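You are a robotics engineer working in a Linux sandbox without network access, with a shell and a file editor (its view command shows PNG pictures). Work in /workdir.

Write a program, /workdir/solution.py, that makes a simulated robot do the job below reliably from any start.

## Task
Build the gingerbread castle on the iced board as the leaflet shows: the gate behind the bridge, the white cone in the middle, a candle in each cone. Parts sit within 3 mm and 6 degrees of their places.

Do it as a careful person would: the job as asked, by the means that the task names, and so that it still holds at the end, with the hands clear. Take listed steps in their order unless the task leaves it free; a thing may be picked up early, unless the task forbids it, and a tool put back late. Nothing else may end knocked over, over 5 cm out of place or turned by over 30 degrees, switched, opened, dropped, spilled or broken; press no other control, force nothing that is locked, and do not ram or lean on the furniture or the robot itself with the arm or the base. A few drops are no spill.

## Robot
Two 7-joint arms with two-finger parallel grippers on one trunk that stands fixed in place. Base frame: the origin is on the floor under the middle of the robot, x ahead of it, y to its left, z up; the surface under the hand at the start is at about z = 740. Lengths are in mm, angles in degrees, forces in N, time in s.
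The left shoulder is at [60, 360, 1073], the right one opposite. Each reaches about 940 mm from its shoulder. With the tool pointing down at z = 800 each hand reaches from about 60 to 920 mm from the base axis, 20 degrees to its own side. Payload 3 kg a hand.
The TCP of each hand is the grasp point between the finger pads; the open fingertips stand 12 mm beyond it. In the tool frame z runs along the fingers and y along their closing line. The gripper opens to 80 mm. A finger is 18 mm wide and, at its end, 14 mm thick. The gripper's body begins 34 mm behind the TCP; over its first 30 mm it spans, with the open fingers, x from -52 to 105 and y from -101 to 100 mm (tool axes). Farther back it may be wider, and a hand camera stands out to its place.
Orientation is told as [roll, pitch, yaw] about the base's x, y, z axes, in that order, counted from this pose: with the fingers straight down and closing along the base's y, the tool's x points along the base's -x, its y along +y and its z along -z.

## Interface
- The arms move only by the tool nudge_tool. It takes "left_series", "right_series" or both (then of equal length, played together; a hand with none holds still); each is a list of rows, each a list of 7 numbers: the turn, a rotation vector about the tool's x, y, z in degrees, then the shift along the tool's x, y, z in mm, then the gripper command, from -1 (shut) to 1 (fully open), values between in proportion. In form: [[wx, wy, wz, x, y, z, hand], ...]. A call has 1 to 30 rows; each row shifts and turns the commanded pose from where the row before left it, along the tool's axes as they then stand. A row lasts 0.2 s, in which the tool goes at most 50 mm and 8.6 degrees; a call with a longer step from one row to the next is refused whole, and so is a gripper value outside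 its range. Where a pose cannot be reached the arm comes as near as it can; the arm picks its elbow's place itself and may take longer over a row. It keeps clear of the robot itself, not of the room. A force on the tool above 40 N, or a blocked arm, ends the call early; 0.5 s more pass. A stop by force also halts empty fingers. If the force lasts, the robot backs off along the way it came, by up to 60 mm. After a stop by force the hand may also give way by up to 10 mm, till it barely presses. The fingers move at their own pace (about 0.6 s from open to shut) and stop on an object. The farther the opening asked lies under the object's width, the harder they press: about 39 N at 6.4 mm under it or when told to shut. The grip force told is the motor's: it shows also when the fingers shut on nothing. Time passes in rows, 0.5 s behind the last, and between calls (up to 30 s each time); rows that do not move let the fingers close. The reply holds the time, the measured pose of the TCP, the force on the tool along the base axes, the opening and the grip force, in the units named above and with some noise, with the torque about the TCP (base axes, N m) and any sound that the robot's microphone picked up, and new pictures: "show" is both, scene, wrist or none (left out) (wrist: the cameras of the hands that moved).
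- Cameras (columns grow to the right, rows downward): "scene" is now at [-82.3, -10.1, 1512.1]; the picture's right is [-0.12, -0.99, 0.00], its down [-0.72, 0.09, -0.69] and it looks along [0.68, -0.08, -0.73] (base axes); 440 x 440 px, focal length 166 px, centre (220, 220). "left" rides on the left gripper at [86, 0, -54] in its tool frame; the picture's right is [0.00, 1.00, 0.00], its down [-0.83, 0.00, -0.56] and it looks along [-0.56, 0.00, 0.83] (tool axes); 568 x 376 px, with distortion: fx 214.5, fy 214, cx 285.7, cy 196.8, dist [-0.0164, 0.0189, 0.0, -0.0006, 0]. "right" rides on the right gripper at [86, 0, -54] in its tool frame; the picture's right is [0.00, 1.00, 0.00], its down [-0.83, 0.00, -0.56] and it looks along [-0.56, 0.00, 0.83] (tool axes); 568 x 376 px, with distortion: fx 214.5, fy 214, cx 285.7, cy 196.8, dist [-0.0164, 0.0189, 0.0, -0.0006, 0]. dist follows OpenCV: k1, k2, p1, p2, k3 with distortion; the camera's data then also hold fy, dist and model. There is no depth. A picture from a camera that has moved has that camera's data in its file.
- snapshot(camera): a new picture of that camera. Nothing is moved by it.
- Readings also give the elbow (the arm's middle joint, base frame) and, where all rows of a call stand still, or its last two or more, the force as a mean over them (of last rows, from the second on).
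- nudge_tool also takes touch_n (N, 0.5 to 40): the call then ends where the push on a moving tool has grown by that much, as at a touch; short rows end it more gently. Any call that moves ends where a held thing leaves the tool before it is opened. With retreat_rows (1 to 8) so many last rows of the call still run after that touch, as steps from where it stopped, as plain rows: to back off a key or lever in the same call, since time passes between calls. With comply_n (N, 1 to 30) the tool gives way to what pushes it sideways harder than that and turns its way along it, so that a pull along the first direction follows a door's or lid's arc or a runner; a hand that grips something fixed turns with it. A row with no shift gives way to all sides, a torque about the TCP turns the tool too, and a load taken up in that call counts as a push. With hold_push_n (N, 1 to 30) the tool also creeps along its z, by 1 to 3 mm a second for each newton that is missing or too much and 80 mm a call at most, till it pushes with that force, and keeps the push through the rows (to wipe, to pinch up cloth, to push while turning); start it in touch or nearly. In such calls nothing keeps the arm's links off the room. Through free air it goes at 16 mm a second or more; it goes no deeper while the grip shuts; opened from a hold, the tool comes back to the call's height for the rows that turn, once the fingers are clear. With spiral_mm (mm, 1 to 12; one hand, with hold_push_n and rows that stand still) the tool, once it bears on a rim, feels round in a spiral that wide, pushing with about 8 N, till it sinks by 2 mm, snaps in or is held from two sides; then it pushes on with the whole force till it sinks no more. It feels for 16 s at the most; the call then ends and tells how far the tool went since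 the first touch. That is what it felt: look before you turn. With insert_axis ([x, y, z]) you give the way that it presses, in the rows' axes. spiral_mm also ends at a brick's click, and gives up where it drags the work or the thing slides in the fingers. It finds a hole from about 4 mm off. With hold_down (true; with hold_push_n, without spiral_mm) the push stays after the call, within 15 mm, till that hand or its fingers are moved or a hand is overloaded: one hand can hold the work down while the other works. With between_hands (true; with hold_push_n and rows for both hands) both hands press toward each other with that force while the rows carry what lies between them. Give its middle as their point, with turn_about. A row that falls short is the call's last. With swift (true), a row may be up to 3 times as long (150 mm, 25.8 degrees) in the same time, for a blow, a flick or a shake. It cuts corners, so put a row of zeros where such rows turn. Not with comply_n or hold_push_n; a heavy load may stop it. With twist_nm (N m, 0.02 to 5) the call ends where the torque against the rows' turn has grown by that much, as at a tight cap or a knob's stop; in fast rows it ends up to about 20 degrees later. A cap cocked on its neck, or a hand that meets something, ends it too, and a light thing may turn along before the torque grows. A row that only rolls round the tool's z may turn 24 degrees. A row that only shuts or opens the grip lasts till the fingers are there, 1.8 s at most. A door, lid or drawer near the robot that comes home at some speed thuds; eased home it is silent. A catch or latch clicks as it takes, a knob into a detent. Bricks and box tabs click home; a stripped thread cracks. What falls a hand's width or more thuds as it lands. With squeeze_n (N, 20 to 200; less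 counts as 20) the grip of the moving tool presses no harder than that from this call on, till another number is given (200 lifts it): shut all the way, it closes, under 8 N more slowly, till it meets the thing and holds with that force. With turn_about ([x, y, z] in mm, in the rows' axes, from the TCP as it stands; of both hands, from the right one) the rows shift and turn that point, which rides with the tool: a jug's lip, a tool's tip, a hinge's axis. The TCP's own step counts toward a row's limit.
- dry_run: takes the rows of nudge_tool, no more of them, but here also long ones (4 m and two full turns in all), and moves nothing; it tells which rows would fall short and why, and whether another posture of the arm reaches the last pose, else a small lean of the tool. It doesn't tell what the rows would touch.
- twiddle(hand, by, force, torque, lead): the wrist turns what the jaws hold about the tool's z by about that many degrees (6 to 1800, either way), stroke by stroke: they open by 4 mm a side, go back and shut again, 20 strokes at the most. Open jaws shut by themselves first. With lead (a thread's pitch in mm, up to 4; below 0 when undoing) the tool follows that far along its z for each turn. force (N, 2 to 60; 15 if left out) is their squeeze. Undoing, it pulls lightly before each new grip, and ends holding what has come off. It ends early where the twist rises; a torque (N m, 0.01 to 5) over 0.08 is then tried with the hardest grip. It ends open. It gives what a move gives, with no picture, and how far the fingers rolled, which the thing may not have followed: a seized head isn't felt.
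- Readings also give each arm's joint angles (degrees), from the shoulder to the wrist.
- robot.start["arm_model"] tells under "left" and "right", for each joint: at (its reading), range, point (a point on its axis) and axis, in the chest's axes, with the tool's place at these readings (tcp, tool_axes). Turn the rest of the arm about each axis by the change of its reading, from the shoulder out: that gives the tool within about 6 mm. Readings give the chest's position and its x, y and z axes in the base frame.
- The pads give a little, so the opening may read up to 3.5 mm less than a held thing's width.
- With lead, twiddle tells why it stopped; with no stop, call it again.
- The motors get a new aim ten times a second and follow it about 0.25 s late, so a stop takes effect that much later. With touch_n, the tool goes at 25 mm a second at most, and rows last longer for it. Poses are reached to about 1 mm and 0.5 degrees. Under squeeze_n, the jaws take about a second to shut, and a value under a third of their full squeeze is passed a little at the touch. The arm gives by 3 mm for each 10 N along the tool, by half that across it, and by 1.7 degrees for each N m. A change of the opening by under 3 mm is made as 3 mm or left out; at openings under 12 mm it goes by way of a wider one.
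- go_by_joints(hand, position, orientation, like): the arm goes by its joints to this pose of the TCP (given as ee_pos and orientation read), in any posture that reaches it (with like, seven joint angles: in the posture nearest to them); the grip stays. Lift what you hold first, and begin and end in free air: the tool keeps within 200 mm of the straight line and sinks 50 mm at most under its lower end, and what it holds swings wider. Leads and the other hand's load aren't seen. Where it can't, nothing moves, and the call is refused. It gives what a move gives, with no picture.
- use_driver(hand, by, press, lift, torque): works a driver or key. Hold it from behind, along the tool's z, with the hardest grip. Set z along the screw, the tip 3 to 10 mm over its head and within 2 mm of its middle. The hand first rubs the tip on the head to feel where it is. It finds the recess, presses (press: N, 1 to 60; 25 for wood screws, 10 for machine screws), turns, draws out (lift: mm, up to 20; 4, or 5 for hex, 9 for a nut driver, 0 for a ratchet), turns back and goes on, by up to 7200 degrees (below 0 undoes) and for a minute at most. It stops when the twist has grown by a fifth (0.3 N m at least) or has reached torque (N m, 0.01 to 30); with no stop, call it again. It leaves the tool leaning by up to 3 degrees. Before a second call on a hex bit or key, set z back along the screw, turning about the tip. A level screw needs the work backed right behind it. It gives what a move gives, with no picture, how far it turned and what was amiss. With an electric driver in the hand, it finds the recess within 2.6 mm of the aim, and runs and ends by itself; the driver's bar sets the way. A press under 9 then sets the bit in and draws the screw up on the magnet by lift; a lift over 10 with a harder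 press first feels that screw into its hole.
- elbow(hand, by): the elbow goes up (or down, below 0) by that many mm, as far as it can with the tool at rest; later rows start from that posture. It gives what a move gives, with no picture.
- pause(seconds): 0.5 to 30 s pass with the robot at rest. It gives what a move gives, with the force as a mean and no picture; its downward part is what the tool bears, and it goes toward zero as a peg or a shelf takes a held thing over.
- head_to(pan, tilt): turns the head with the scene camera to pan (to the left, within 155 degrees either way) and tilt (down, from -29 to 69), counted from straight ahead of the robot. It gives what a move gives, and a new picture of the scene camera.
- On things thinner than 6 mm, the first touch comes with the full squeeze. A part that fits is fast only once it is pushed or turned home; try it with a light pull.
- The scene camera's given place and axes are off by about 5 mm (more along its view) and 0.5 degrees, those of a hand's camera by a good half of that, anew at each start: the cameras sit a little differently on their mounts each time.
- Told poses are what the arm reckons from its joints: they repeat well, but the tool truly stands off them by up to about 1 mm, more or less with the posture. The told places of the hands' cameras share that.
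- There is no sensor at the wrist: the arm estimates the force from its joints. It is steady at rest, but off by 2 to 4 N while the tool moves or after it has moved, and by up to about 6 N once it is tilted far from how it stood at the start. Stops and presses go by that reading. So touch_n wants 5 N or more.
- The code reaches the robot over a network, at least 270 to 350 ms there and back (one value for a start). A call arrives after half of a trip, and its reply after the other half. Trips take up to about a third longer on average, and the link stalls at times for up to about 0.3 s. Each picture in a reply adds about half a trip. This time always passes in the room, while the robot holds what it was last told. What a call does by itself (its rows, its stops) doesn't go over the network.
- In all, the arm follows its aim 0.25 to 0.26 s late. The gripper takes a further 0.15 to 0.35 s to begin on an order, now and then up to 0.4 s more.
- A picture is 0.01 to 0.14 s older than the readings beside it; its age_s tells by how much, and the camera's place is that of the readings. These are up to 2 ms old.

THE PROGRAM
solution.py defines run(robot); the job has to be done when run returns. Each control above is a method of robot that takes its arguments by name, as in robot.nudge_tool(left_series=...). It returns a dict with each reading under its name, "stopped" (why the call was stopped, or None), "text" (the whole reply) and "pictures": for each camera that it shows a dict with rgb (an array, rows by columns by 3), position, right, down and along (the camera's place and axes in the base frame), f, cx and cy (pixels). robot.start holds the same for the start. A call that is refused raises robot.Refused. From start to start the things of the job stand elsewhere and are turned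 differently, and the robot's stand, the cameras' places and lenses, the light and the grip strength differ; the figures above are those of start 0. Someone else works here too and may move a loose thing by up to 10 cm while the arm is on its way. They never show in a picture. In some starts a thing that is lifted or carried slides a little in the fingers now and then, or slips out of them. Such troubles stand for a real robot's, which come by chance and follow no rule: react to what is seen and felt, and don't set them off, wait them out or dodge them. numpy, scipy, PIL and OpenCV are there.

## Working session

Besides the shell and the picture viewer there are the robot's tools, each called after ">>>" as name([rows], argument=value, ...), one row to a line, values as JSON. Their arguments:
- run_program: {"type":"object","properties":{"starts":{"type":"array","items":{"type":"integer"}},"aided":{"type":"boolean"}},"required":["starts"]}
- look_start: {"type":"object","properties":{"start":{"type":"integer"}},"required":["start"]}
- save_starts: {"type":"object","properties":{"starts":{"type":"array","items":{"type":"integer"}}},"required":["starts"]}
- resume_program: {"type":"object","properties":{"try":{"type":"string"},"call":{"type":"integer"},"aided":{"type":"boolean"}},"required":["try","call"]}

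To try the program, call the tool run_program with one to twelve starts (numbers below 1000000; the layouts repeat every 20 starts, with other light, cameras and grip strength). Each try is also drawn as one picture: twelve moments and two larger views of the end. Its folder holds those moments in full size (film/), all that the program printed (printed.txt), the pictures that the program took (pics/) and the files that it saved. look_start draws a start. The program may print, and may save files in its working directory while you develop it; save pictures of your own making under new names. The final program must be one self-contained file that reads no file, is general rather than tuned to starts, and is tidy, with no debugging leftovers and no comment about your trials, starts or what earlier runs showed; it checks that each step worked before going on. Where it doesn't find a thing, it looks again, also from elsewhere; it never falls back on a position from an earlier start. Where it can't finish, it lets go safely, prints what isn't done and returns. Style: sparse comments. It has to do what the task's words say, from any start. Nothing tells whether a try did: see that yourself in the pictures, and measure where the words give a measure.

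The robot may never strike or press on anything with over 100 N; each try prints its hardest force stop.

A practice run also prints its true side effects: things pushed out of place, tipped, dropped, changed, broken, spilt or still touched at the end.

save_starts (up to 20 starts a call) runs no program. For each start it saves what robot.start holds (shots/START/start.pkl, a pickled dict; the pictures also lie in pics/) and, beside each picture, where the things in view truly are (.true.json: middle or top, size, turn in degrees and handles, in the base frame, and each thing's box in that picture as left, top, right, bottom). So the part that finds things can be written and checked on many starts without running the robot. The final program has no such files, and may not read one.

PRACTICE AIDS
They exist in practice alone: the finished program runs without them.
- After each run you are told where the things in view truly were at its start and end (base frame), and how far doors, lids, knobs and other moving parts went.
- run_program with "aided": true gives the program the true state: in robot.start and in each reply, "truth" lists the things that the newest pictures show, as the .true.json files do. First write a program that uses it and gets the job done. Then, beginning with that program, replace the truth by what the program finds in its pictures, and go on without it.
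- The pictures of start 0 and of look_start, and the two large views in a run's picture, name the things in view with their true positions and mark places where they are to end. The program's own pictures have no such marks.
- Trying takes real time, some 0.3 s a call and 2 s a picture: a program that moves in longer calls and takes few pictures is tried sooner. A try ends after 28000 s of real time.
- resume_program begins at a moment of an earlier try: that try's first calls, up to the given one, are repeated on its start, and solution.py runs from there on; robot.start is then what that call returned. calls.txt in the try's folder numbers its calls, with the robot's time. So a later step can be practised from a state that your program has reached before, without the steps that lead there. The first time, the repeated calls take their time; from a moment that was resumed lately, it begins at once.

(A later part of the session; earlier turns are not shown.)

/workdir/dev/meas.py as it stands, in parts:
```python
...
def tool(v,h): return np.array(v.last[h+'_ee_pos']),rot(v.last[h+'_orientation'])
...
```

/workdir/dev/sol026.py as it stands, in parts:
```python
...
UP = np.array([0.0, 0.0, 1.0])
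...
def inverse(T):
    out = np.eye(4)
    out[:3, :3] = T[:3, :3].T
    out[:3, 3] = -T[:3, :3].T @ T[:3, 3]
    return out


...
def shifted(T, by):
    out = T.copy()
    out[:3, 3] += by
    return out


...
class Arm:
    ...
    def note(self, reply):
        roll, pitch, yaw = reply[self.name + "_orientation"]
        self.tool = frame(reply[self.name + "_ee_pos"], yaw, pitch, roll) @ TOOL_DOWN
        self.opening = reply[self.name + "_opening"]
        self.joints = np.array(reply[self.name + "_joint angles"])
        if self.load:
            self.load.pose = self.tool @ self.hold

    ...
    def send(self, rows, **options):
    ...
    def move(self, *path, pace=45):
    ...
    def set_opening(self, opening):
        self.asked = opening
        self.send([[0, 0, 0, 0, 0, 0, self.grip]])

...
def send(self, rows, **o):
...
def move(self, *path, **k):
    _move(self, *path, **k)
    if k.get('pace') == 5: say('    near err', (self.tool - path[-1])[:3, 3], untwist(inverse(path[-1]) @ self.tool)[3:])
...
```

>>> resume_program(try="026_start14", call=401, aided=true)

```text
start 14: the program ran to its end; ended at 847 s after 10 calls; force stops 0; side effects: none; picture: runs/027_start14/film.png
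truly, at the start (base frame, mm): iced cake board middle [713.0, -189.0, 749.0], turned -83.0 degrees; big gingerbread tower middle [769.0, 117.0, 800.0], turned -92.0 degrees; grooved gingerbread tower middle [773.0, 207.0, 790.0], turned -92.0 degrees; grooved gingerbread tower middle [765.0, 27.0, 790.0], turned -92.0 degrees; grooved gingerbread tower middle [693.0, 210.0, 790.0], turned -2.0 degrees; grooved gingerbread tower middle [685.0, 30.0, 790.0], turned 88.0 degrees; gingerbread gate panel middle [720.0, -490.0, 777.0], turned -91.0 degrees; gingerbread window panel middle [778.0, -491.0, 777.0], turned -91.0 degrees; gingerbread window panel middle [662.0, -489.0, 777.0], turned -91.0 degrees; gingerbread window panel middle [604.0, -489.0, 777.0], turned -91.0 degrees; pink wafer cone middle [616.0, 214.0, 769.0], turned -92.0 degrees; birthday candle middle [539.0, -408.0, 772.0], turned -91.0 degrees; pink wafer cone middle [608.0, 34.0, 769.0], turned -92.0 degrees; birthday candle middle [539.0, -448.0, 772.0], turned -91.0 degrees; pink wafer cone middle [543.0, 217.0, 769.0], turned -92.0 degrees; birthday candle middle [538.0, -488.0, 772.0], turned -91.0 degrees
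truly, at the end (base frame, mm): iced cake board middle [674.0, -190.0, 749.0], turned -83.0 degrees; big gingerbread tower middle [697.0, -187.0, 808.0], turned -173.0 degrees; grooved gingerbread tower middle [628.0, -133.0, 798.0], turned -83.0 degrees; grooved gingerbread tower middle [751.0, -118.0, 798.0], turned -173.0 degrees; grooved gingerbread tower middle [642.0, -257.0, 798.0], turned 7.0 degrees; grooved gingerbread tower middle [766.0, -241.0, 798.0], turned 97.0 degrees; gingerbread gate panel middle [634.0, -195.0, 791.0], turned -84.0 degrees; gingerbread window panel middle [758.0, -180.0, 791.0], turned -83.0 degrees; gingerbread window panel middle [704.0, -249.0, 791.0], turned -173.0 degrees; gingerbread window panel middle [688.0, -125.0, 791.0], turned -174.0 degrees; pink wafer cone middle [627.0, -132.0, 862.0], turned -116.0 degrees; birthday candle middle [539.0, -408.0, 772.0], turned -91.0 degrees; pink wafer cone middle [766.0, -241.0, 862.0], turned -115.0 degrees; birthday candle middle [539.0, -448.0, 772.0], turned -91.0 degrees; pink wafer cone middle [642.0, -256.0, 862.0], turned -86.0 degrees; birthday candle middle [538.0, -488.0, 772.0], turned -91.0 degrees
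start 829.8 [627.3, -132.6, 875.3] [0.7, 2.5, 0.8] [334.7, -371.4, 1048.4] None [([642.0, -256.0, 862.0], 0)]
dz 7.2 831.3 [627.3, -132.7, 867.8] [0.6, 1.5, 1.7] [334.7, -371.4, 1048.5] None [([642.0, -256.0, 862.0], 0)]
dz 2.5 832.6 [627.3, -132.7, 865.1] [1.0, 1.5, 2.0] [334.7, -371.4, 1048.4] None [([642.0, -256.0, 862.0], 0)]
dz 4 834.2 [627.3, -132.5, 861.0] [1.0, 1.5, 1.6] [334.7, -371.4, 1048.5] None [([642.0, -256.0, 862.0], 0)]
dz 4 835.7 [627.5, -132.7, 857.5] [0.7, 2.5, 1.5] [334.7, -371.4, 1048.4] None [([642.0, -256.0, 862.0], 0)]
dz 4 837.2 [627.4, -132.7, 855.4] [0.4, 2.5, 5.7] [334.6, -371.4, 1048.5] None [([642.0, -256.0, 862.0], 0)]
dz 0 838.8 [627.0, -132.5, 853.1] [0.6, 2.8, 2.8] [334.7, -371.4, 1048.4] None [([642.0, -256.0, 862.0], 0)]
dz -16 840.7 [626.9, -132.2, 869.1] [1.9, 1.4, -0.1] [334.7, -371.4, 1048.4] None [([642.0, -256.0, 862.0], 0)]
dz -16 842.7 [627.2, -132.5, 885.6] [1.2, 0.2, 1.1] [334.8, -371.4, 1048.4] None [([642.0, -256.0, 862.0], 0)]
dz -16 844.7 [627.1, -132.3, 900.5] [0.7, 2.9, 0.2] [334.8, -371.4, 1048.4] None [([642.0, -256.0, 862.0], 0)]
dz -16 846.6 [627.8, -132.4, 917.3] [0.5, 1.4, 0.6] [334.7, -371.4, 1048.4] None [([642.0, -256.0, 862.0], 0)]
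```

```bash
cd /workdir; cat > solution.py <<'E'
import numpy as np
def run(robot):
    def tell(r, tag):
        cones = [(t['centre'], t['tilt']) for t in r.get('truth') or [] if 'pink' in t['name']]
        print(tag, r.get('clock'), r.get('left_ee_pos'), r.get('left_opening'), r.get('left_ft_force'), r.get('stopped'), [c for c in cones if c[0][1] < -200 and c[0][0] < 740])
    tell(robot.start, 'start')
    tell(robot.snapshot(camera='scene'), 'snap')
    tell(robot.snapshot(camera='left'), 'snap')
    tell(robot.snapshot(camera='right'), 'snap')
E
```

```text
(no output)
```

>>> resume_program(try="026_start14", call=405, aided=true)

```text
start 14: the program ran to its end; ended at 838 s after 3 calls; force stops 0; side effects: none; picture: runs/028_start14/film.png
truly, at the start (base frame, mm): iced cake board middle [713.0, -189.0, 749.0], turned -83.0 degrees; big gingerbread tower middle [769.0, 117.0, 800.0], turned -92.0 degrees; grooved gingerbread tower middle [773.0, 207.0, 790.0], turned -92.0 degrees; grooved gingerbread tower middle [765.0, 27.0, 790.0], turned -92.0 degrees; grooved gingerbread tower middle [693.0, 210.0, 790.0], turned -2.0 degrees; grooved gingerbread tower middle [685.0, 30.0, 790.0], turned 88.0 degrees; gingerbread gate panel middle [720.0, -490.0, 777.0], turned -91.0 degrees; gingerbread window panel middle [778.0, -491.0, 777.0], turned -91.0 degrees; gingerbread window panel middle [662.0, -489.0, 777.0], turned -91.0 degrees; gingerbread window panel middle [604.0, -489.0, 777.0], turned -91.0 degrees; pink wafer cone middle [616.0, 214.0, 769.0], turned -92.0 degrees; birthday candle middle [539.0, -408.0, 772.0], turned -91.0 degrees; pink wafer cone middle [608.0, 34.0, 769.0], turned -92.0 degrees; birthday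 candle middle [539.0, -448.0, 772.0], turned -91.0 degrees; pink wafer cone middle [543.0, 217.0, 769.0], turned -92.0 degrees; birthday candle middle [538.0, -488.0, 772.0], turned -91.0 degrees
truly, at the end (base frame, mm): iced cake board middle [674.0, -190.0, 749.0], turned -83.0 degrees; big gingerbread tower middle [697.0, -187.0, 808.0], turned -173.0 degrees; grooved gingerbread tower middle [628.0, -133.0, 798.0], turned -83.0 degrees; grooved gingerbread tower middle [751.0, -118.0, 798.0], turned -173.0 degrees; grooved gingerbread tower middle [641.0, -257.0, 798.0], turned 7.0 degrees; grooved gingerbread tower middle [766.0, -241.0, 798.0], turned 97.0 degrees; gingerbread gate panel middle [634.0, -195.0, 791.0], turned -84.0 degrees; gingerbread window panel middle [758.0, -180.0, 791.0], turned -83.0 degrees; gingerbread window panel middle [704.0, -249.0, 791.0], turned -173.0 degrees; gingerbread window panel middle [688.0, -125.0, 791.0], turned -174.0 degrees; pink wafer cone middle [628.0, -132.0, 862.0], turned -116.0 degrees; birthday candle middle [539.0, -408.0, 772.0], turned -91.0 degrees; pink wafer cone middle [766.0, -241.0, 862.0], turned -115.0 degrees; birthday candle middle [539.0, -448.0, 772.0], turned -91.0 degrees; pink wafer cone middle [699.0, -233.0, 771.0], turned -62.0 degrees; birthday candle middle [538.0, -488.0, 772.0], turned -91.0 degrees
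start 836.2 [628.4, -132.6, 853.9] 44.4 [1.5, 1.9, 0.5] None [([699.0, -233.0, 771.0], 104)]
snap None None None None None []
snap None None None None None [([699.0, -233.0, 771.0], 104)]
snap None None None None None [([699.0, -233.0, 771.0], 104)]
```

>>> resume_program(try="026_start14", call=403, aided=true)

```text
start 14: the program ran to its end; ended at 834 s after 3 calls; force stops 0; side effects: gb cone0 is still touched; picture: runs/029_start14/film.png
truly, at the start (base frame, mm): iced cake board middle [713.0, -189.0, 749.0], turned -83.0 degrees; big gingerbread tower middle [769.0, 117.0, 800.0], turned -92.0 degrees; grooved gingerbread tower middle [773.0, 207.0, 790.0], turned -92.0 degrees; grooved gingerbread tower middle [765.0, 27.0, 790.0], turned -92.0 degrees; grooved gingerbread tower middle [693.0, 210.0, 790.0], turned -2.0 degrees; grooved gingerbread tower middle [685.0, 30.0, 790.0], turned 88.0 degrees; gingerbread gate panel middle [720.0, -490.0, 777.0], turned -91.0 degrees; gingerbread window panel middle [778.0, -491.0, 777.0], turned -91.0 degrees; gingerbread window panel middle [662.0, -489.0, 777.0], turned -91.0 degrees; gingerbread window panel middle [604.0, -489.0, 777.0], turned -91.0 degrees; pink wafer cone middle [616.0, 214.0, 769.0], turned -92.0 degrees; birthday candle middle [539.0, -408.0, 772.0], turned -91.0 degrees; pink wafer cone middle [608.0, 34.0, 769.0], turned -92.0 degrees; birthday candle middle [539.0, -448.0, 772.0], turned -91.0 degrees; pink wafer cone middle [543.0, 217.0, 769.0], turned -92.0 degrees; birthday candle middle [538.0, -488.0, 772.0], turned -91.0 degrees
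truly, at the end (base frame, mm): iced cake board middle [674.0, -190.0, 749.0], turned -83.0 degrees; big gingerbread tower middle [697.0, -187.0, 808.0], turned -173.0 degrees; grooved gingerbread tower middle [628.0, -133.0, 798.0], turned -83.0 degrees; grooved gingerbread tower middle [751.0, -118.0, 798.0], turned -173.0 degrees; grooved gingerbread tower middle [642.0, -257.0, 798.0], turned 7.0 degrees; grooved gingerbread tower middle [766.0, -241.0, 798.0], turned 97.0 degrees; gingerbread gate panel middle [634.0, -195.0, 791.0], turned -84.0 degrees; gingerbread window panel middle [758.0, -180.0, 791.0], turned -83.0 degrees; gingerbread window panel middle [704.0, -249.0, 791.0], turned -173.0 degrees; gingerbread window panel middle [688.0, -125.0, 791.0], turned -174.0 degrees; pink wafer cone middle [627.0, -132.0, 872.0], turned -116.0 degrees; birthday candle middle [539.0, -408.0, 772.0], turned -91.0 degrees; pink wafer cone middle [766.0, -241.0, 862.0], turned -115.0 degrees; birthday candle middle [539.0, -448.0, 772.0], turned -91.0 degrees; pink wafer cone middle [642.0, -256.0, 862.0], turned -86.0 degrees; birthday candle middle [538.0, -488.0, 772.0], turned -91.0 degrees
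start 832.6 [627.4, -132.9, 866.1] 31.2 [0.7, 1.6, 2.2] None [([642.0, -256.0, 862.0], 0)]
snap None None None None None [([642.0, -256.0, 862.0], 0)]
snap None None None None None [([642.0, -256.0, 862.0], 0)]
snap None None None None None [([642.0, -256.0, 862.0], 0)]
```

```bash
cd /workdir; cat > /tmp/x.py <<'E'
import pickle, sys
exec(open('/workdir/dev/sol026.py').read().split('# ================================================================ development')[0])
d=pickle.load(open('/workdir/runs/026_start14/v/105.pkl','rb'))
load=[t for t in d['things'] if t[3]][0]
hold=inverse(d['tool'])@load[1]
d6=pickle.load(open('/workdir/runs/026_start14/v/106.pkl','rb'))
target=[t for t in d6['things'] if t[2]==10][0][1]
seated=target@inverse(hold); print(seated.round(3).tolist())
E
python3 /tmp/x.py > /tmp/seated.txt; cat /tmp/seated.txt; grep -n "seated\b" src/70_build.py | head -3
(cat src/[0-9]*.py; echo "SEATED = np.array($(cat /tmp/seated.txt))"; cat <<'E'
def run(robot):
    def tell(r, tag):
        cones = [(t['centre'], t['tilt']) for t in r.get('truth') or [] if 'pink' in t['name']]
        print(tag, r.get('clock'), r.get('left_ee_pos'), r.get('left_opening'), r.get('left_ft_force'), r.get('stopped'), [c for c in cones if c[0][1] < -200 and c[0][0] < 740])
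    arm = Arm.__new__(Arm); arm.robot, arm.name, arm.side, arm.load = robot, 'left', 1, None
    arm.shoulder = np.array([60., 360, 1073]); arm.note(robot.start); arm.asked = 0
    U, _, V = np.linalg.svd(SEATED[:3, :3]); SEATED[:3, :3] = U @ V
    goal = shifted(SEATED, -UP * 1.5); last = shifted(goal, UP * max(0, arm.tool[2, 3] - goal[2, 3] - 1))
    for k in range(12):
        rows = arm.rows([last, goal], 2, 2)
        r = arm.send(rows, touch_n=6); f = r['left_ft_force']
        arm.asked = 44; r = arm.send([[0] * 6 + [arm.grip]], show='wrist'); tell(r, f)
        arm.set_opening(0); arm.move(shifted(SEATED, UP * 10.5), pace=5)
E
) > solution.py
```

```text
[[-0.114, 0.993, -0.0, 627.897], [0.993, 0.114, -0.002, -132.531], [-0.002, -0.0, -1.0, 855.446], [0.0, 0.0, 0.0, 1.0]]
248:        seated = target @ inverse(arm.hold)
249:        short, gap = room_for(seated, part.after, self.obstacles(thing), part.slack)
252:        goal = shifted(seated, UP * (short or -1.5))
```

>>> resume_program(try="026_start14", call=403, aided=true)

```text
start 14: the program ran to its end; ended at 919 s after 48 calls; force stops 0; side effects: gb cone0 is still touched; picture: runs/030_start14/film.png
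truly, at the start (base frame, mm): iced cake board middle [713.0, -189.0, 749.0], turned -83.0 degrees; big gingerbread tower middle [769.0, 117.0, 800.0], turned -92.0 degrees; grooved gingerbread tower middle [773.0, 207.0, 790.0], turned -92.0 degrees; grooved gingerbread tower middle [765.0, 27.0, 790.0], turned -92.0 degrees; grooved gingerbread tower middle [693.0, 210.0, 790.0], turned -2.0 degrees; grooved gingerbread tower middle [685.0, 30.0, 790.0], turned 88.0 degrees; gingerbread gate panel middle [720.0, -490.0, 777.0], turned -91.0 degrees; gingerbread window panel middle [778.0, -491.0, 777.0], turned -91.0 degrees; gingerbread window panel middle [662.0, -489.0, 777.0], turned -91.0 degrees; gingerbread window panel middle [604.0, -489.0, 777.0], turned -91.0 degrees; pink wafer cone middle [616.0, 214.0, 769.0], turned -92.0 degrees; birthday candle middle [539.0, -408.0, 772.0], turned -91.0 degrees; pink wafer cone middle [608.0, 34.0, 769.0], turned -92.0 degrees; birthday candle middle [539.0, -448.0, 772.0], turned -91.0 degrees; pink wafer cone middle [543.0, 217.0, 769.0], turned -92.0 degrees; birthday candle middle [538.0, -488.0, 772.0], turned -91.0 degrees
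truly, at the end (base frame, mm): iced cake board middle [674.0, -190.0, 749.0], turned -83.0 degrees; big gingerbread tower middle [697.0, -187.0, 808.0], turned -173.0 degrees; grooved gingerbread tower middle [628.0, -133.0, 798.0], turned -83.0 degrees; grooved gingerbread tower middle [751.0, -118.0, 798.0], turned -173.0 degrees; grooved gingerbread tower middle [642.0, -257.0, 798.0], turned 7.0 degrees; grooved gingerbread tower middle [766.0, -241.0, 798.0], turned 97.0 degrees; gingerbread gate panel middle [634.0, -195.0, 791.0], turned -84.0 degrees; gingerbread window panel middle [758.0, -180.0, 791.0], turned -83.0 degrees; gingerbread window panel middle [704.0, -249.0, 791.0], turned -173.0 degrees; gingerbread window panel middle [688.0, -125.0, 791.0], turned -174.0 degrees; pink wafer cone middle [628.0, -132.0, 873.0], turned -117.0 degrees; birthday candle middle [539.0, -408.0, 772.0], turned -91.0 degrees; pink wafer cone middle [766.0, -242.0, 862.0], turned -115.0 degrees; birthday candle middle [539.0, -448.0, 772.0], turned -91.0 degrees; pink wafer cone middle [642.0, -256.0, 862.0], turned -86.0 degrees; birthday candle middle [538.0, -488.0, 772.0], turned -91.0 degrees
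[1.0, 2.5, 5.1] 836.2 [628.8, -132.9, 853.3] 44.4 [1.5, 2.0, 0.4] None [([642.0, -256.0, 862.0], 0)]
[1.7, 1.8, 1.6] 843.3 [628.2, -132.6, 854.0] 44.4 [1.4, 1.4, 1.8] None [([642.0, -256.0, 862.0], 0)]
[-0.1, 1.6, 1.9] 850.5 [627.3, -132.3, 853.7] 44.4 [0.4, 1.6, 3.0] None [([642.0, -256.0, 862.0], 0)]
[0.9, 1.6, 2.5] 857.8 [628.3, -132.7, 854.3] 44.4 [0.8, 1.5, 2.4] None [([642.0, -256.0, 862.0], 0)]
[-0.5, 1.7, 2.0] 865.6 [628.5, -132.6, 854.4] 44.4 [-0.4, 1.8, 1.9] None [([642.0, -256.0, 862.0], 0)]
[0.4, 2.0, 1.0] 872.8 [627.7, -133.2, 854.2] 44.4 [0.2, 1.8, 1.0] None [([642.0, -256.0, 862.0], 0)]
[-0.5, 2.1, 2.3] 879.9 [628.5, -132.4, 854.2] 44.4 [-0.4, 2.1, 2.1] None [([642.0, -256.0, 862.0], 0)]
[0.4, 1.5, 2.4] 887.0 [627.9, -133.3, 854.3] 44.4 [0.5, 1.4, 2.3] None [([642.0, -256.0, 862.0], 0)]
[-0.3, 1.4, 1.1] 894.4 [628.5, -132.9, 853.1] 44.4 [-0.7, 0.9, 1.1] None [([642.0, -256.0, 862.0], 0)]
[0.9, 2.2, 1.1] 901.5 [627.8, -132.6, 854.0] 44.4 [0.8, 2.1, 1.3] None [([642.0, -256.0, 862.0], 0)]
[-0.4, 1.7, 1.4] 908.6 [628.2, -132.8, 854.0] 44.4 [-0.2, 1.7, 1.6] None [([642.0, -256.0, 862.0], 0)]
[1.3, 0.5, 2.6] 915.4 [627.7, -132.9, 854.0] 44.4 [1.1, 1.2, 2.0] None [([642.0, -256.0, 862.0], 0)]
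```

```bash
cd /workdir; ./mk.sh; cat src/30_view.py src/40_fit.py src/45_find.py
```

```text
1912 solution.py


# ---------------------------------------------------------------- pictures

GREEN = np.array([-0.29, -0.51])
NEUTRAL = (np.zeros(2), 135.0)


def chroma(rgb):
    level = np.log(rgb + 10)
    return level[..., 0] - level[..., 1], level[..., 2] - level[..., 1]


def ramp(x, none, full):
    return np.clip((x - none) / (full - none), 0, 1)


def colours(rgb, balance):
    """How far each pixel has each of the colours, from 0 to 1."""
    cast, level = balance
    red, blue = chroma(rgb)
    red, blue, light = red - cast[0], blue - cast[1], rgb.mean(-1) / level
    tint = np.hypot(red, blue)
    green = ramp(red, -0.06, -0.18) * ramp(blue, -0.1, -0.3)
    return {
        "green": green,
        "icing": green * ramp(light, 0.35, 0.6),
        "blue": ramp(blue - red, 0.15, 0.4) * ramp(red, 0.05, -0.1),
        "crust": ramp(red, 0.25, 0.36) * ramp(blue, -0.1, -0.22) * ramp(light, 1.35, 1.1),
        "wafer": ramp(blue, -0.12, -0.42) * ramp(red, -0.05, 0.08) * ramp(red, 0.42, 0.32),
        "pink": ramp(red + blue, 0.25, 0.45) * ramp(blue, -0.05, 0.05),
        "cocoa": ramp(light, 0.75, 0.55) * ramp(red, 0.06, 0.15) * ramp(blue, -0.22, -0.13) * ramp(blue, 0.14, 0.06),
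        "dark": ramp(light, 0.8, 0.5) * ramp(red, -0.12, 0.04),
        "white": ramp(tint, 0.2, 0.1) * ramp(light, 0.7, 1.0),
        "window": ramp(blue, -0.55, -0.7) * ramp(red, 0.0, 0.1),
        "pad": ramp(light, 0.95, 0.6) * ramp(tint, 0.3, 0.2),
    }


def lookup(image, pixels):
    """Interpolated values of an image at pixels; zero outside it."""
    flat = pixels.reshape(-1, 2).astype(np.float32)
    rows = np.zeros((-(-max(len(flat), 1) // 512) * 512, 2), np.float32)
    rows[:len(flat)] = flat
    values = cv2.remap(image, rows.reshape(-1, 512, 2), None, cv2.INTER_LINEAR)
    return values.reshape(len(rows), -1)[:len(flat)].reshape(pixels.shape[:-1] + image.shape[2:])


class View:
    """A picture, the pose of its camera and the hand that shows in it."""

    def __init__(self, picture, pose, balance=NEUTRAL, tool=None, opening=None):
        self.rgb = np.asarray(picture["rgb"], np.float32)
        self.light = (self.rgb / 255) ** 2.2
        self.size = np.array(self.rgb.shape[1::-1])
        self.focal = np.array([picture["f"], picture.get("fy", picture["f"])])
        self.centre = np.array([picture["cx"], picture["cy"]]) - 0.5
        self.dist = np.asarray(picture.get("dist", np.zeros(5)), float)
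        self.pose, self.tool, self.opening = pose, tool, opening
        self.hand = [] if tool is None else [(hand_shape(round(opening), False), tool)]
        self.set_balance(balance)

    def set_balance(self, balance):
        self.balance = balance
        self.maps = {k: np.float32(m) for k, m in colours(cv2.GaussianBlur(self.rgb, (0, 0), 0.6), balance).items()}

    def filled(self, colour):
        """How far each pixel looks like the inside of a body with that outline colour."""
        own = np.maximum(self.maps["cocoa" if colour == "dark" else colour], self.maps["window"] * (colour == "crust"))
        return ramp(own, 0.55, 0.8) if colour == "wafer" else ramp(own, 0.15, 0.5)

    @property
    def eye(self):
        return self.pose[:3, 3]

    def project(self, points):
        """Pixels of world points; those out of the lens's field land far outside the picture."""
        P = (points - self.eye) @ self.pose[:3, :3]
        depth = np.maximum(P[..., 2], 1e-3)
        x, y = np.clip(P[..., 0] / depth, -2, 2), np.clip(P[..., 1] / depth, -2, 2)
        k1, k2, p1, p2, k3 = self.dist
        r = x * x + y * y
        gain = 1 + r * (k1 + r * (k2 + r * k3))
        u = x * gain + 2 * p1 * x * y + p2 * (r + 2 * x * x)
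        v = y * gain + 2 * p2 * x * y + p1 * (r + 2 * y * y)
        return np.stack([u, v], -1) * self.focal + self.centre

    def on_level(self, pixels, z):
        """Where the rays of these pixels meet the height z."""
        flat = (np.asarray(pixels, float) - self.centre) / self.focal
        flat = cv2.undistortPoints(flat[:, None], np.eye(3), self.dist)[:, 0]
        ray = np.c_[flat, np.ones(len(flat))] @ self.pose[:3, :3].T
        return self.eye + ray * ((z - self.eye[2]) / np.minimum(ray[:, 2], -1e-3))[:, None]

    def inside(self, pixels, margin=0):
        return ((pixels >= margin) & (pixels <= self.size - 1 - margin)).all(-1)

    def blind(self, others):
        """The pixels that the hand and these shapes cover."""
        mask = np.zeros(self.rgb.shape[:2], np.uint8)
        for shape, pose in [*self.hand, *others]:
            for solid in shape.solids:
                points = apply(pose, solid.edges[:, 0])
                points = points[(points - self.eye) @ self.pose[:3, 2] > 5]
                if len(points):
                    cv2.fillConvexPoly(mask, cv2.convexHull(np.int32(self.project(points).round())), 1)
        return cv2.dilate(mask, np.ones((3, 3), np.uint8))

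    def warmth(self, others):
        """Two maps: how far each pixel that is not covered has the table's warm colour, and which those are."""
        open_ = 1 - self.blind(others)
        red, blue = np.moveaxis(self.rgb[..., ::2] * np.exp(-self.balance[0]), -1, 0)
        return np.float32(np.dstack([ramp(red - blue, 15, 50) * open_, open_]))

    def sees(self, points, others=(), margin=2):
        seen = self.inside(self.project(points), margin)
        for shape, pose in others:
            seen[seen] = ~shape.hides(pose, self.eye, points[seen], 1.0)
        return seen


def told_pose(picture):
    pose = np.eye(4)
    pose[:3, :3] = Rotation.from_matrix(np.c_[picture["right"], picture["down"], picture["along"]]).as_matrix()
    pose[:3, 3] = picture["position"]
    return pose


# ---------------------------------------------------------------- fitting shapes to pictures

def outline(view, shape, pose, others):
    """The points of the shape's outline that show in the view, their outward normals and colours."""
    eye = apply(inverse(pose), view.eye)
    at, tangent, first, second = shape.edges.transpose(1, 0, 2)
    facing = [(unit(eye - at) * n).sum(1) for n in (first, second)]
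    index = np.flatnonzero(np.where(shape.painted, facing[0] > 0.25, facing[0] * facing[1] < 0) & (shape.colours != ""))
    out = unit(np.cross(tangent[index], at[index] - eye))
    away = np.where(shape.painted[index, None], second[index], first[index] + second[index])
    out *= np.sign((out * away).sum(1))[:, None]
    points, colour = apply(pose, at[index]), shape.colours[index]
    pixel = np.linalg.norm(points - view.eye, axis=1, keepdims=True) / view.focal[0]
    beside = points + 1.5 * pixel * (out @ pose[:3, :3].T)
    keep = view.sees(points, others, 4) & view.sees(beside, others, 4)
    keep &= ~shape.hides(pose, view.eye, points, -0.3)
    for other, place in [(shape, pose), *others]:
        back = inverse(place)
        for solid in other.solids:
            same = keep & (colour == solid.colour)
            if same.any():
                far = apply(back, 4 * beside[same] - 3 * view.eye)
                keep[same] = ~solid.hides(apply(back, view.eye), far, 0)
    points, index = points[keep], index[keep]
    pixels = view.project(points)
    step = view.project(points + tangent[index] @ pose[:3, :3].T * 0.1) - pixels
    normals = unit(step[:, ::-1] * (1, -1))
    normals *= np.sign((normals * (view.project(beside[keep]) - pixels)).sum(1))[:, None]
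    return points, normals, colour[keep], np.clip(np.linalg.norm(step, axis=1) * 15, 0.05, 1)


def find_edges(view, pixels, normals, colour, reach):
    """Signed distances in pixels to where each point's colour ends, and how clear that edge is."""
    n = int(reach * 2)
    steps = np.arange(-n - 4, n + 5) / 2
    track = pixels[:, None] + normals[:, None] * steps[:, None]
    light, own = lookup(view.light, track), np.zeros(track.shape[:2])
    for c in set(colour):
        own[colour == c] = lookup(view.maps[c], track[colour == c])
    slope = sum(np.linalg.norm(d, axis=2) for d in (light[:, 4:] - light[:, :-4], light[:, 3:-1] - light[:, 1:-3]))
    before, here, after = slope[:, 1:-3], slope[:, 2:-2], slope[:, 3:-1]
    ends = np.clip(np.maximum(own[:, :-8], own[:, 1:-7]) - np.minimum(own[:, 8:], own[:, 7:-1]), 0, 1)
    contrast = here / np.sqrt(light[:, 4:-4].mean(2) + 0.005)
    clear = ends * ramp(contrast, 0.08, 0.55) * (here >= before) * (here > after)
    clear *= view.inside(track[:, :-8], 1) & view.inside(track[:, 8:], 1)
    rows, best = np.arange(len(pixels)), (clear * (1 - 0.6 * (steps[4:-4] / (reach + 1)) ** 2)).argmax(1)
    a, b, c = before[rows, best], here[rows, best], after[rows, best]
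    return steps[4:-4][best] + np.clip((c - a) / (4 * (2 * b - a - c) + 1e-6), -0.3, 0.3), clear[rows, best]


def motion_rates(points, gradient, about):
    """How an edge moves in the picture with each part of a twist in the frame about."""
    local = gradient @ about[:3, :3]
    return np.c_[local, np.radians(np.cross(apply(inverse(about), points), local))]


def measure(view, shape, pose, others, reach):
    """For the outline's points: pixels per mm of shift, gap to the edge, its weight, the outline's share."""
    points, normals, colour, share = outline(view, shape, pose, others)
    pixels = view.project(points)
    gap, clear = find_edges(view, pixels, normals, colour, reach)
    gradient = np.stack([((view.project(points + e) - pixels) * normals).sum(1) * 10 for e in np.eye(3) / 10], 1)
    return points, gradient, gap, clear * share, share


class Fit:
    """The motion that lays the outlines of bodies, pairs of shape and pose, on the edges in the views.

    sigma tells how far they may be off, along and round the axes of about (or of the first body).
    With lens_sigma, a twist common to the views' cameras is found too, also from the finger pads.
    """

    def __init__(self, views, bodies, sigma, others, reaches, about=None, lens_sigma=None):
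        about = bodies[0][1] if about is None else about
        prior = np.diag(1 / np.square([*sigma, *(lens_sigma or [1e-3] * 6)]))
        cameras, x, moved = [v.pose for v in views], np.zeros(12), bodies
        for reach in reaches:
            rows = []
            for view in views:
                for k, body in enumerate(moved):
                    around = [*view.hand, *others, *moved[:k], *moved[k + 1:]]
                    points, gradient, *rest = measure(view, *body, around, reach)
                    rows.append((np.c_[motion_rates(points, gradient, about @ twist(x[:6])),
                                       -motion_rates(points, gradient, view.pose)], *rest))
                if lens_sigma and reach < reaches[0]:
                    points, gradient, *rest = measure(view, pad_shape(view.opening), view.tool, [], 1.5 * reach)
                    rows.append((np.c_[np.zeros((len(points), 6)), -motion_rates(points, gradient, view.pose)], *rest))
            rates, gaps, weights, shares = map(np.concatenate, zip(*rows))
            step = np.zeros(12)
            for scale in np.geomspace(reach, max(0.4, reach / 6), 6):
                w = weights / (1 + ((gaps - rates @ step) / scale) ** 2) ** 2
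                grip = rates.T @ (rates * w[:, None]) + prior
                step = np.linalg.solve(grip, rates.T @ (w * gaps) - prior @ x)
            x += step
            moved = [(shape, about @ twist(x[:6]) @ inverse(about) @ pose) for shape, pose in bodies]
            if lens_sigma:
                for view, camera in zip(views, cameras):
                    view.pose = camera @ twist(x[6:])
        near = np.exp(-(gaps - rates @ step) ** 2 / 1.5) * np.minimum(shares, 2.5 * weights)
        self.pose, self.shift, self.lens = moved[0][1], x[:6], twist(x[6:])
        self.doubt = np.sqrt(np.diag(np.linalg.inv(grip)))[:6]
        self.extent, self.support = shares.sum(), near.sum()
        self.share = self.support / (self.extent + 3)
        self.plain = self.share > 0.36 and self.support > 25


# ---------------------------------------------------------------- finding things

class Thing:
    def __init__(self, kind, pose):
        self.kind, self.pose, self.place = kind, pose, None

    @property
    def shape(self):
        return SHAPES[self.kind]

    @property
    def body(self):
        return self.shape, self.pose

    @property
    def middle(self):
        return apply(self.pose, self.shape.middle)

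    @property
    def top(self):
        return apply(self.pose, self.shape.corners)[:, 2].max()

    @property
    def foot(self):
        return apply(self.pose, self.shape.corners)[:, 2].min()

    @property
    def lying(self):
        return tilt(self.pose) > LYING

    @property
    def level(self):
        """An upright frame on the thing; if it lies, in its middle and with x along it."""
        return frame(self.middle, heading(self.pose[:3, 2])) if self.lying else self.pose


def end_for_end(kind, pose):
    return pose @ frame(UP * SHAPES[kind].solids[0].corners[:, 2].max(), roll=180)


def grid(centre, half, step):
    ticks = np.arange(-half, half + 1e-6, step)
    return np.stack([*np.meshgrid(centre[0] + ticks, centre[1] + ticks, indexing="ij"), np.zeros((len(ticks),) * 2)], -1)


def correlate(image, kernel):
    return cv2.filter2D(np.float32(image), -1, np.float32(kernel), borderType=cv2.BORDER_CONSTANT)


def spot_board(view, centre, half, others=()):
    """The board's rough pose and how well (up to 1) the icing's colours agree with it."""
    points, step = grid(centre, half, 4) + UP * ICING, 4
    pixels = view.project(points)
    seen = view.inside(pixels) * (1 - lookup(np.float32(view.blind(others)), pixels))
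    green, blue = (seen * (2 * lookup(view.maps[c], pixels) - 1) for c in ("green", "blue"))
    best = (None, -1)
    for yaw in range(0, 360, 4):
        local = apply(frame(BOARD_MIDDLE, -yaw), grid((0, 0), 168, step))

        def within(patches, more=0):
            return np.any([(abs(local - at)[..., :2] < (w / 2 + more, d / 2 + more)).all(-1) for w, d, at in patches], 0)
        moat, plate = within(MOATS), [(200, 236, BOARD_MIDDLE)]
        icing = within(plate) & ~within(POCKETS) & ~moat
        bare = within(plate, 12) & ~icing
        score = 0.4 * correlate(green, icing / icing.sum() - bare / bare.sum()) + 0.2 * correlate(blue, moat / moat.sum())
        at = np.unravel_index(score.argmax(), score.shape)
        if score[at] > best[1]:
            best = frame(points[at], yaw) @ frame(-BOARD_MIDDLE), score[at]
    return best


def spot_tray(views, centre, others):
    """The pose of the grey tray nearest to centre, and how well (up to 1) it stands out from the warm table."""
    points = grid(centre, 270, 3) + UP * (TABLE + 7)
    warmth, seen = np.sum([lookup(v.warmth(others), v.project(points)) for v in views], 0).transpose(2, 0, 1)
    warmth = (2 * warmth - seen) / (seen + 0.1)
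    best = (None, -1)
    for yaw in np.arange(-90, 90, 1.5):
        out = (abs(apply(frame(yaw=-yaw), grid((0, 0), 228, 3))[..., :2]) - TRAY_SIZE / 2).max(-1)
        band = np.sign(out) * (abs(out) < 12)
        score = correlate(warmth, band / abs(band).sum())
        at = np.unravel_index(score.argmax(), score.shape)
        if score[at] > best[1]:
            best = frame((*points[at][:2], TABLE), yaw), score[at]
    return best


def find_border(views, origin, yaws, ahead, across):
    """The frame on the middle of a straight stretch, 420 long, where the table's warm colour ends.

    It is sought ahead of origin in the directions yaws; where none shows, it is taken to be as near as can be.
    """
    mesh = np.stack(np.broadcast_arrays(np.arange(*ahead, 3.0)[:, None], np.arange(*across, 10.0), 0), -1)
    maps = [v.warmth([]) for v in views]
    best = frame((*origin[:2], TABLE), np.mean(yaws)) @ frame(mesh[0].mean(0)), 0.12
    for yaw in yaws:
        axes = frame((*origin[:2], TABLE), yaw)
        warmth, seen = np.moveaxis([lookup(m, v.project(apply(axes, mesh))) for m, v in zip(maps, views)], -1, 0)
        seen = (seen[:, :-4] > 0.9) & (seen[:, 4:] > 0.9)
        drop, count = (ndimage.uniform_filter1d(1.0 * a.sum(0), 42, mode="constant")
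                       for a in ((warmth[:, :-4] - warmth[:, 4:]) * seen, seen))
        clear = drop / (count + 0.7)
        i, j = np.unravel_index(clear.argmax(), clear.shape)
        if clear[i, j] > best[1]:
            best = axes @ frame(mesh[i + 2, j]), clear[i, j]
    return best[0]


class Room:
    """What the hands keep off: the door along the table's left edge, its handle, and the leaflet."""
    OUTLINE = np.vstack([hand_shape(80).edges[::4, 0], hand_shape(80).corners, np.c_[circle(70, 12), np.full(12, -200)]])

    def __init__(self, views, centre):
        self.edge = find_border(views, centre, [90], (460, 800), (-420, 0))[1, 3]
        self.handle = centre[0] - 60
        self.leaflet = inverse(find_border(views, centre, range(-16, 17, 2), (140, 420), (-330, 330)))

    def home(self, side):
        return np.array([335, min(370 * side, self.edge - 150), 1050])

    def gap(self, tool):
        points = apply(tool, self.OUTLINE)
        door = self.edge + np.where(points[:, 0] < self.handle, -18, 30) - points[:, 1]
        x, y, z = apply(self.leaflet, points).T
        return min(door.min(), np.maximum(0.58 * z - x, abs(y) - 235).min())


def shading(views, pose, normal, spots, beside, others):
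    """How much brighter a face is at spots than beside them, and the weight of that evidence."""
    total = weight = 0.0
    spots, beside = apply(pose, spots), apply(pose, beside)
    for view in views:
        ray = view.eye - spots.mean(0)
        size = ray @ pose[:3, :3] @ normal * view.focal[0] / (ray @ ray)
        seen = view.sees(spots, [*view.hand, *others]) & view.sees(beside, [*view.hand, *others])
        if size > 0.1 and seen.any():
            a, b = (lookup(view.rgb, view.project(p[seen])).mean() + 5 for p in (spots, beside))
            weight += size * seen.mean()
            total += size * seen.mean() * (a - b) / (a + b)
    return total, weight


def presence(views, shape, pose, others):
    """The share of a shape's area in the views that has its colour, and that area in pixels."""
    solid, total, area = shape.solids[0], 0.0, 0.0
    points = apply(pose, solid.inner)
    for view in views:
        seen = view.sees(points, others, 8)
        for hand, tool in view.hand:
            seen[seen] = ~hand.hides(tool, view.eye, points[seen], 3.0)
        size = solid.radius * solid.girth * (view.focal[0] / np.linalg.norm(points.mean(0) - view.eye)) ** 2 / len(points)
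        total += size * lookup(view.filled(solid.colour), view.project(points[seen])).sum()
        area += size * seen.sum()
    return total / (area + 1e-6), area


def face_points(xs, y, zs):
    return np.array([(x, y, z) for x in xs for z in zs], float)


def identify(views, kind, pose, others):
    """What the marks on a thing say: its kind, its pose with the grooves to +x and +y, and if that is sure."""
    if kind == "tower":
        spots, beside = face_points((-2, 2), 18, range(44, 59, 2)), face_points((-12, 12), 18, range(44, 59, 2))
        bright = np.array([shading(views, pose @ frame(yaw=90 * k), (0, 1, 0), spots, beside, others)[0] for k in range(4)])
        bright = bright[2:] - bright[:2]
        if bright[0] < 0:
            pose = pose @ frame(yaw=180)
        if bright[0] * bright[1] > 0:
            pose = pose @ frame(yaw=90)
        return kind, pose, abs(bright).min() > 0.03
    if kind in ("wall", "gate"):
        spots, beside = face_points((-4, 4), 3, range(20, 37, 2)), face_points((-21, 21), 3, range(24, 41, 2))
        faces = [shading(views, pose @ frame(yaw=yaw), (0, 1, 0), beside, beside * (1.65, 1, 1), others) for yaw in (0, 180)]
        arch = [shading(views, pose @ frame(yaw=yaw), (0, 1, 0), spots, beside * (1.65, 1, 1), others) for yaw in (0, 180)]
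        (windows, weight), (arch, _) = np.sum(faces, 0), np.sum(arch, 0)
        return "wall" if windows + arch > 0 else "gate", pose, abs(windows + arch) > 0.03
    if "cone" in kind:
        band, pink = apply(pose, np.c_[circle(16.2), np.full(28, 6)]), []
        for view in views:
            seen = view.sees(band, [*view.hand, *others])
            seen &= ((view.eye - band) * unit(band - band.mean(0))).sum(1) > 0.3 * np.linalg.norm(view.eye - band[0])
            pink += list(lookup(view.maps["pink"], view.project(band[seen])))
        return "pink cone" if np.sum(pink) > 0.2 * len(pink) else "white cone", pose, len(pink) > 4
    if kind == "candle" and tilt(pose) > LYING:
        def wick(end):
            spots, up = face_points((0,), 0, (58, 59, 60, 61)), end[2, :3]
            sides = [shading(views, end, up, spots, spots + s * np.cross(up, UP), others)[0] for s in (3, -3)]
            return max(min(sides), -max(sides))
        return kind, max((pose, end_for_end(kind, pose)), key=wick), True
    return kind, pose, True


class Search:
    """Looks for shapes in the space that all views show in the shape's colour, over the board and beside it."""
    STEP = 2.0

    def __init__(self, views, centre, board):
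        self.views, self.ground = views, grid(centre, 220, self.STEP)
        x, y, _ = abs(apply(inverse(board), self.ground) - BOARD_MIDDLE).transpose(2, 0, 1)
        self.ground[..., 2] = np.where((x < 100) & (y < 118), ICING, TRAY)
        self.pixels = {}

    def evidence(self, colour, others):
        maps = []
        for view in self.views:
            own = cv2.erode(cv2.dilate(view.filled(colour), np.ones((7, 7), np.uint8)), np.ones((5, 5), np.uint8))
            if colour == "crust":
                trim = np.max([view.maps[c] for c in ("white", "dark", "wafer")], 0)
                trim *= cv2.morphologyEx(own, cv2.MORPH_CLOSE, np.ones((29, 29), np.uint8))
                own = np.maximum(own, cv2.dilate(trim, np.ones((3, 3), np.uint8)))
            open_ = 1 - np.float32(view.blind(others))
            maps.append(np.dstack([(1 - own) * open_, open_]))

        @functools.lru_cache(None)
        def level(z):
            if z not in self.pixels:
                self.pixels[z] = [np.float32(view.project(self.ground + UP * z)) for view in self.views]
            values = np.array([lookup(m, p) for m, p in zip(maps, self.pixels[z])])
            against, count = values[..., 0], values[..., 1].sum(0)
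            return (1 - against.max(0) - against.sum(0) / (count + 1e-3)) * np.minimum(count, 2) / 2
        return level

    def candidates(self, solid, rests, others):
        """Poses of a solid, best first; rests are its possible poses over the origin."""
        level = self.evidence(solid.colour, others)
        around = grid((0, 0), 2 * np.ceil(solid.radius / 2) + 8, self.STEP)
        scores = []
        for rest in rests:
            heights = apply(rest, solid.corners)[:, 2]
            middle, score, count = apply(rest, solid.middle) * (1, 1, 0), 0, 0
            for z in np.unique(np.round(np.linspace(heights.min(), heights.max(), 9)[1::2] / 2) * 2):
                distance = solid.distance(apply(inverse(rest), around + middle + UP * z))
                core, halo = distance < -0.5, (distance > 2.5) & (distance < 7)
                if core.any():
                    score, count = score + correlate(level(z), core / core.sum() - 0.5 * halo / halo.sum()), count + 1
            scores.append(score / count)
        best, which = np.max(scores, 0), np.argmax(scores, 0)
        peaks = np.argwhere((best == ndimage.maximum_filter(best, 9)) & (best > 0.3))
        for at in sorted(map(tuple, peaks), key=lambda at: -best[at])[:12]:
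            rest = rests[which[at]]
            yield shifted(rest, self.ground[at] - apply(rest, solid.middle) * (1, 1, 0))
```

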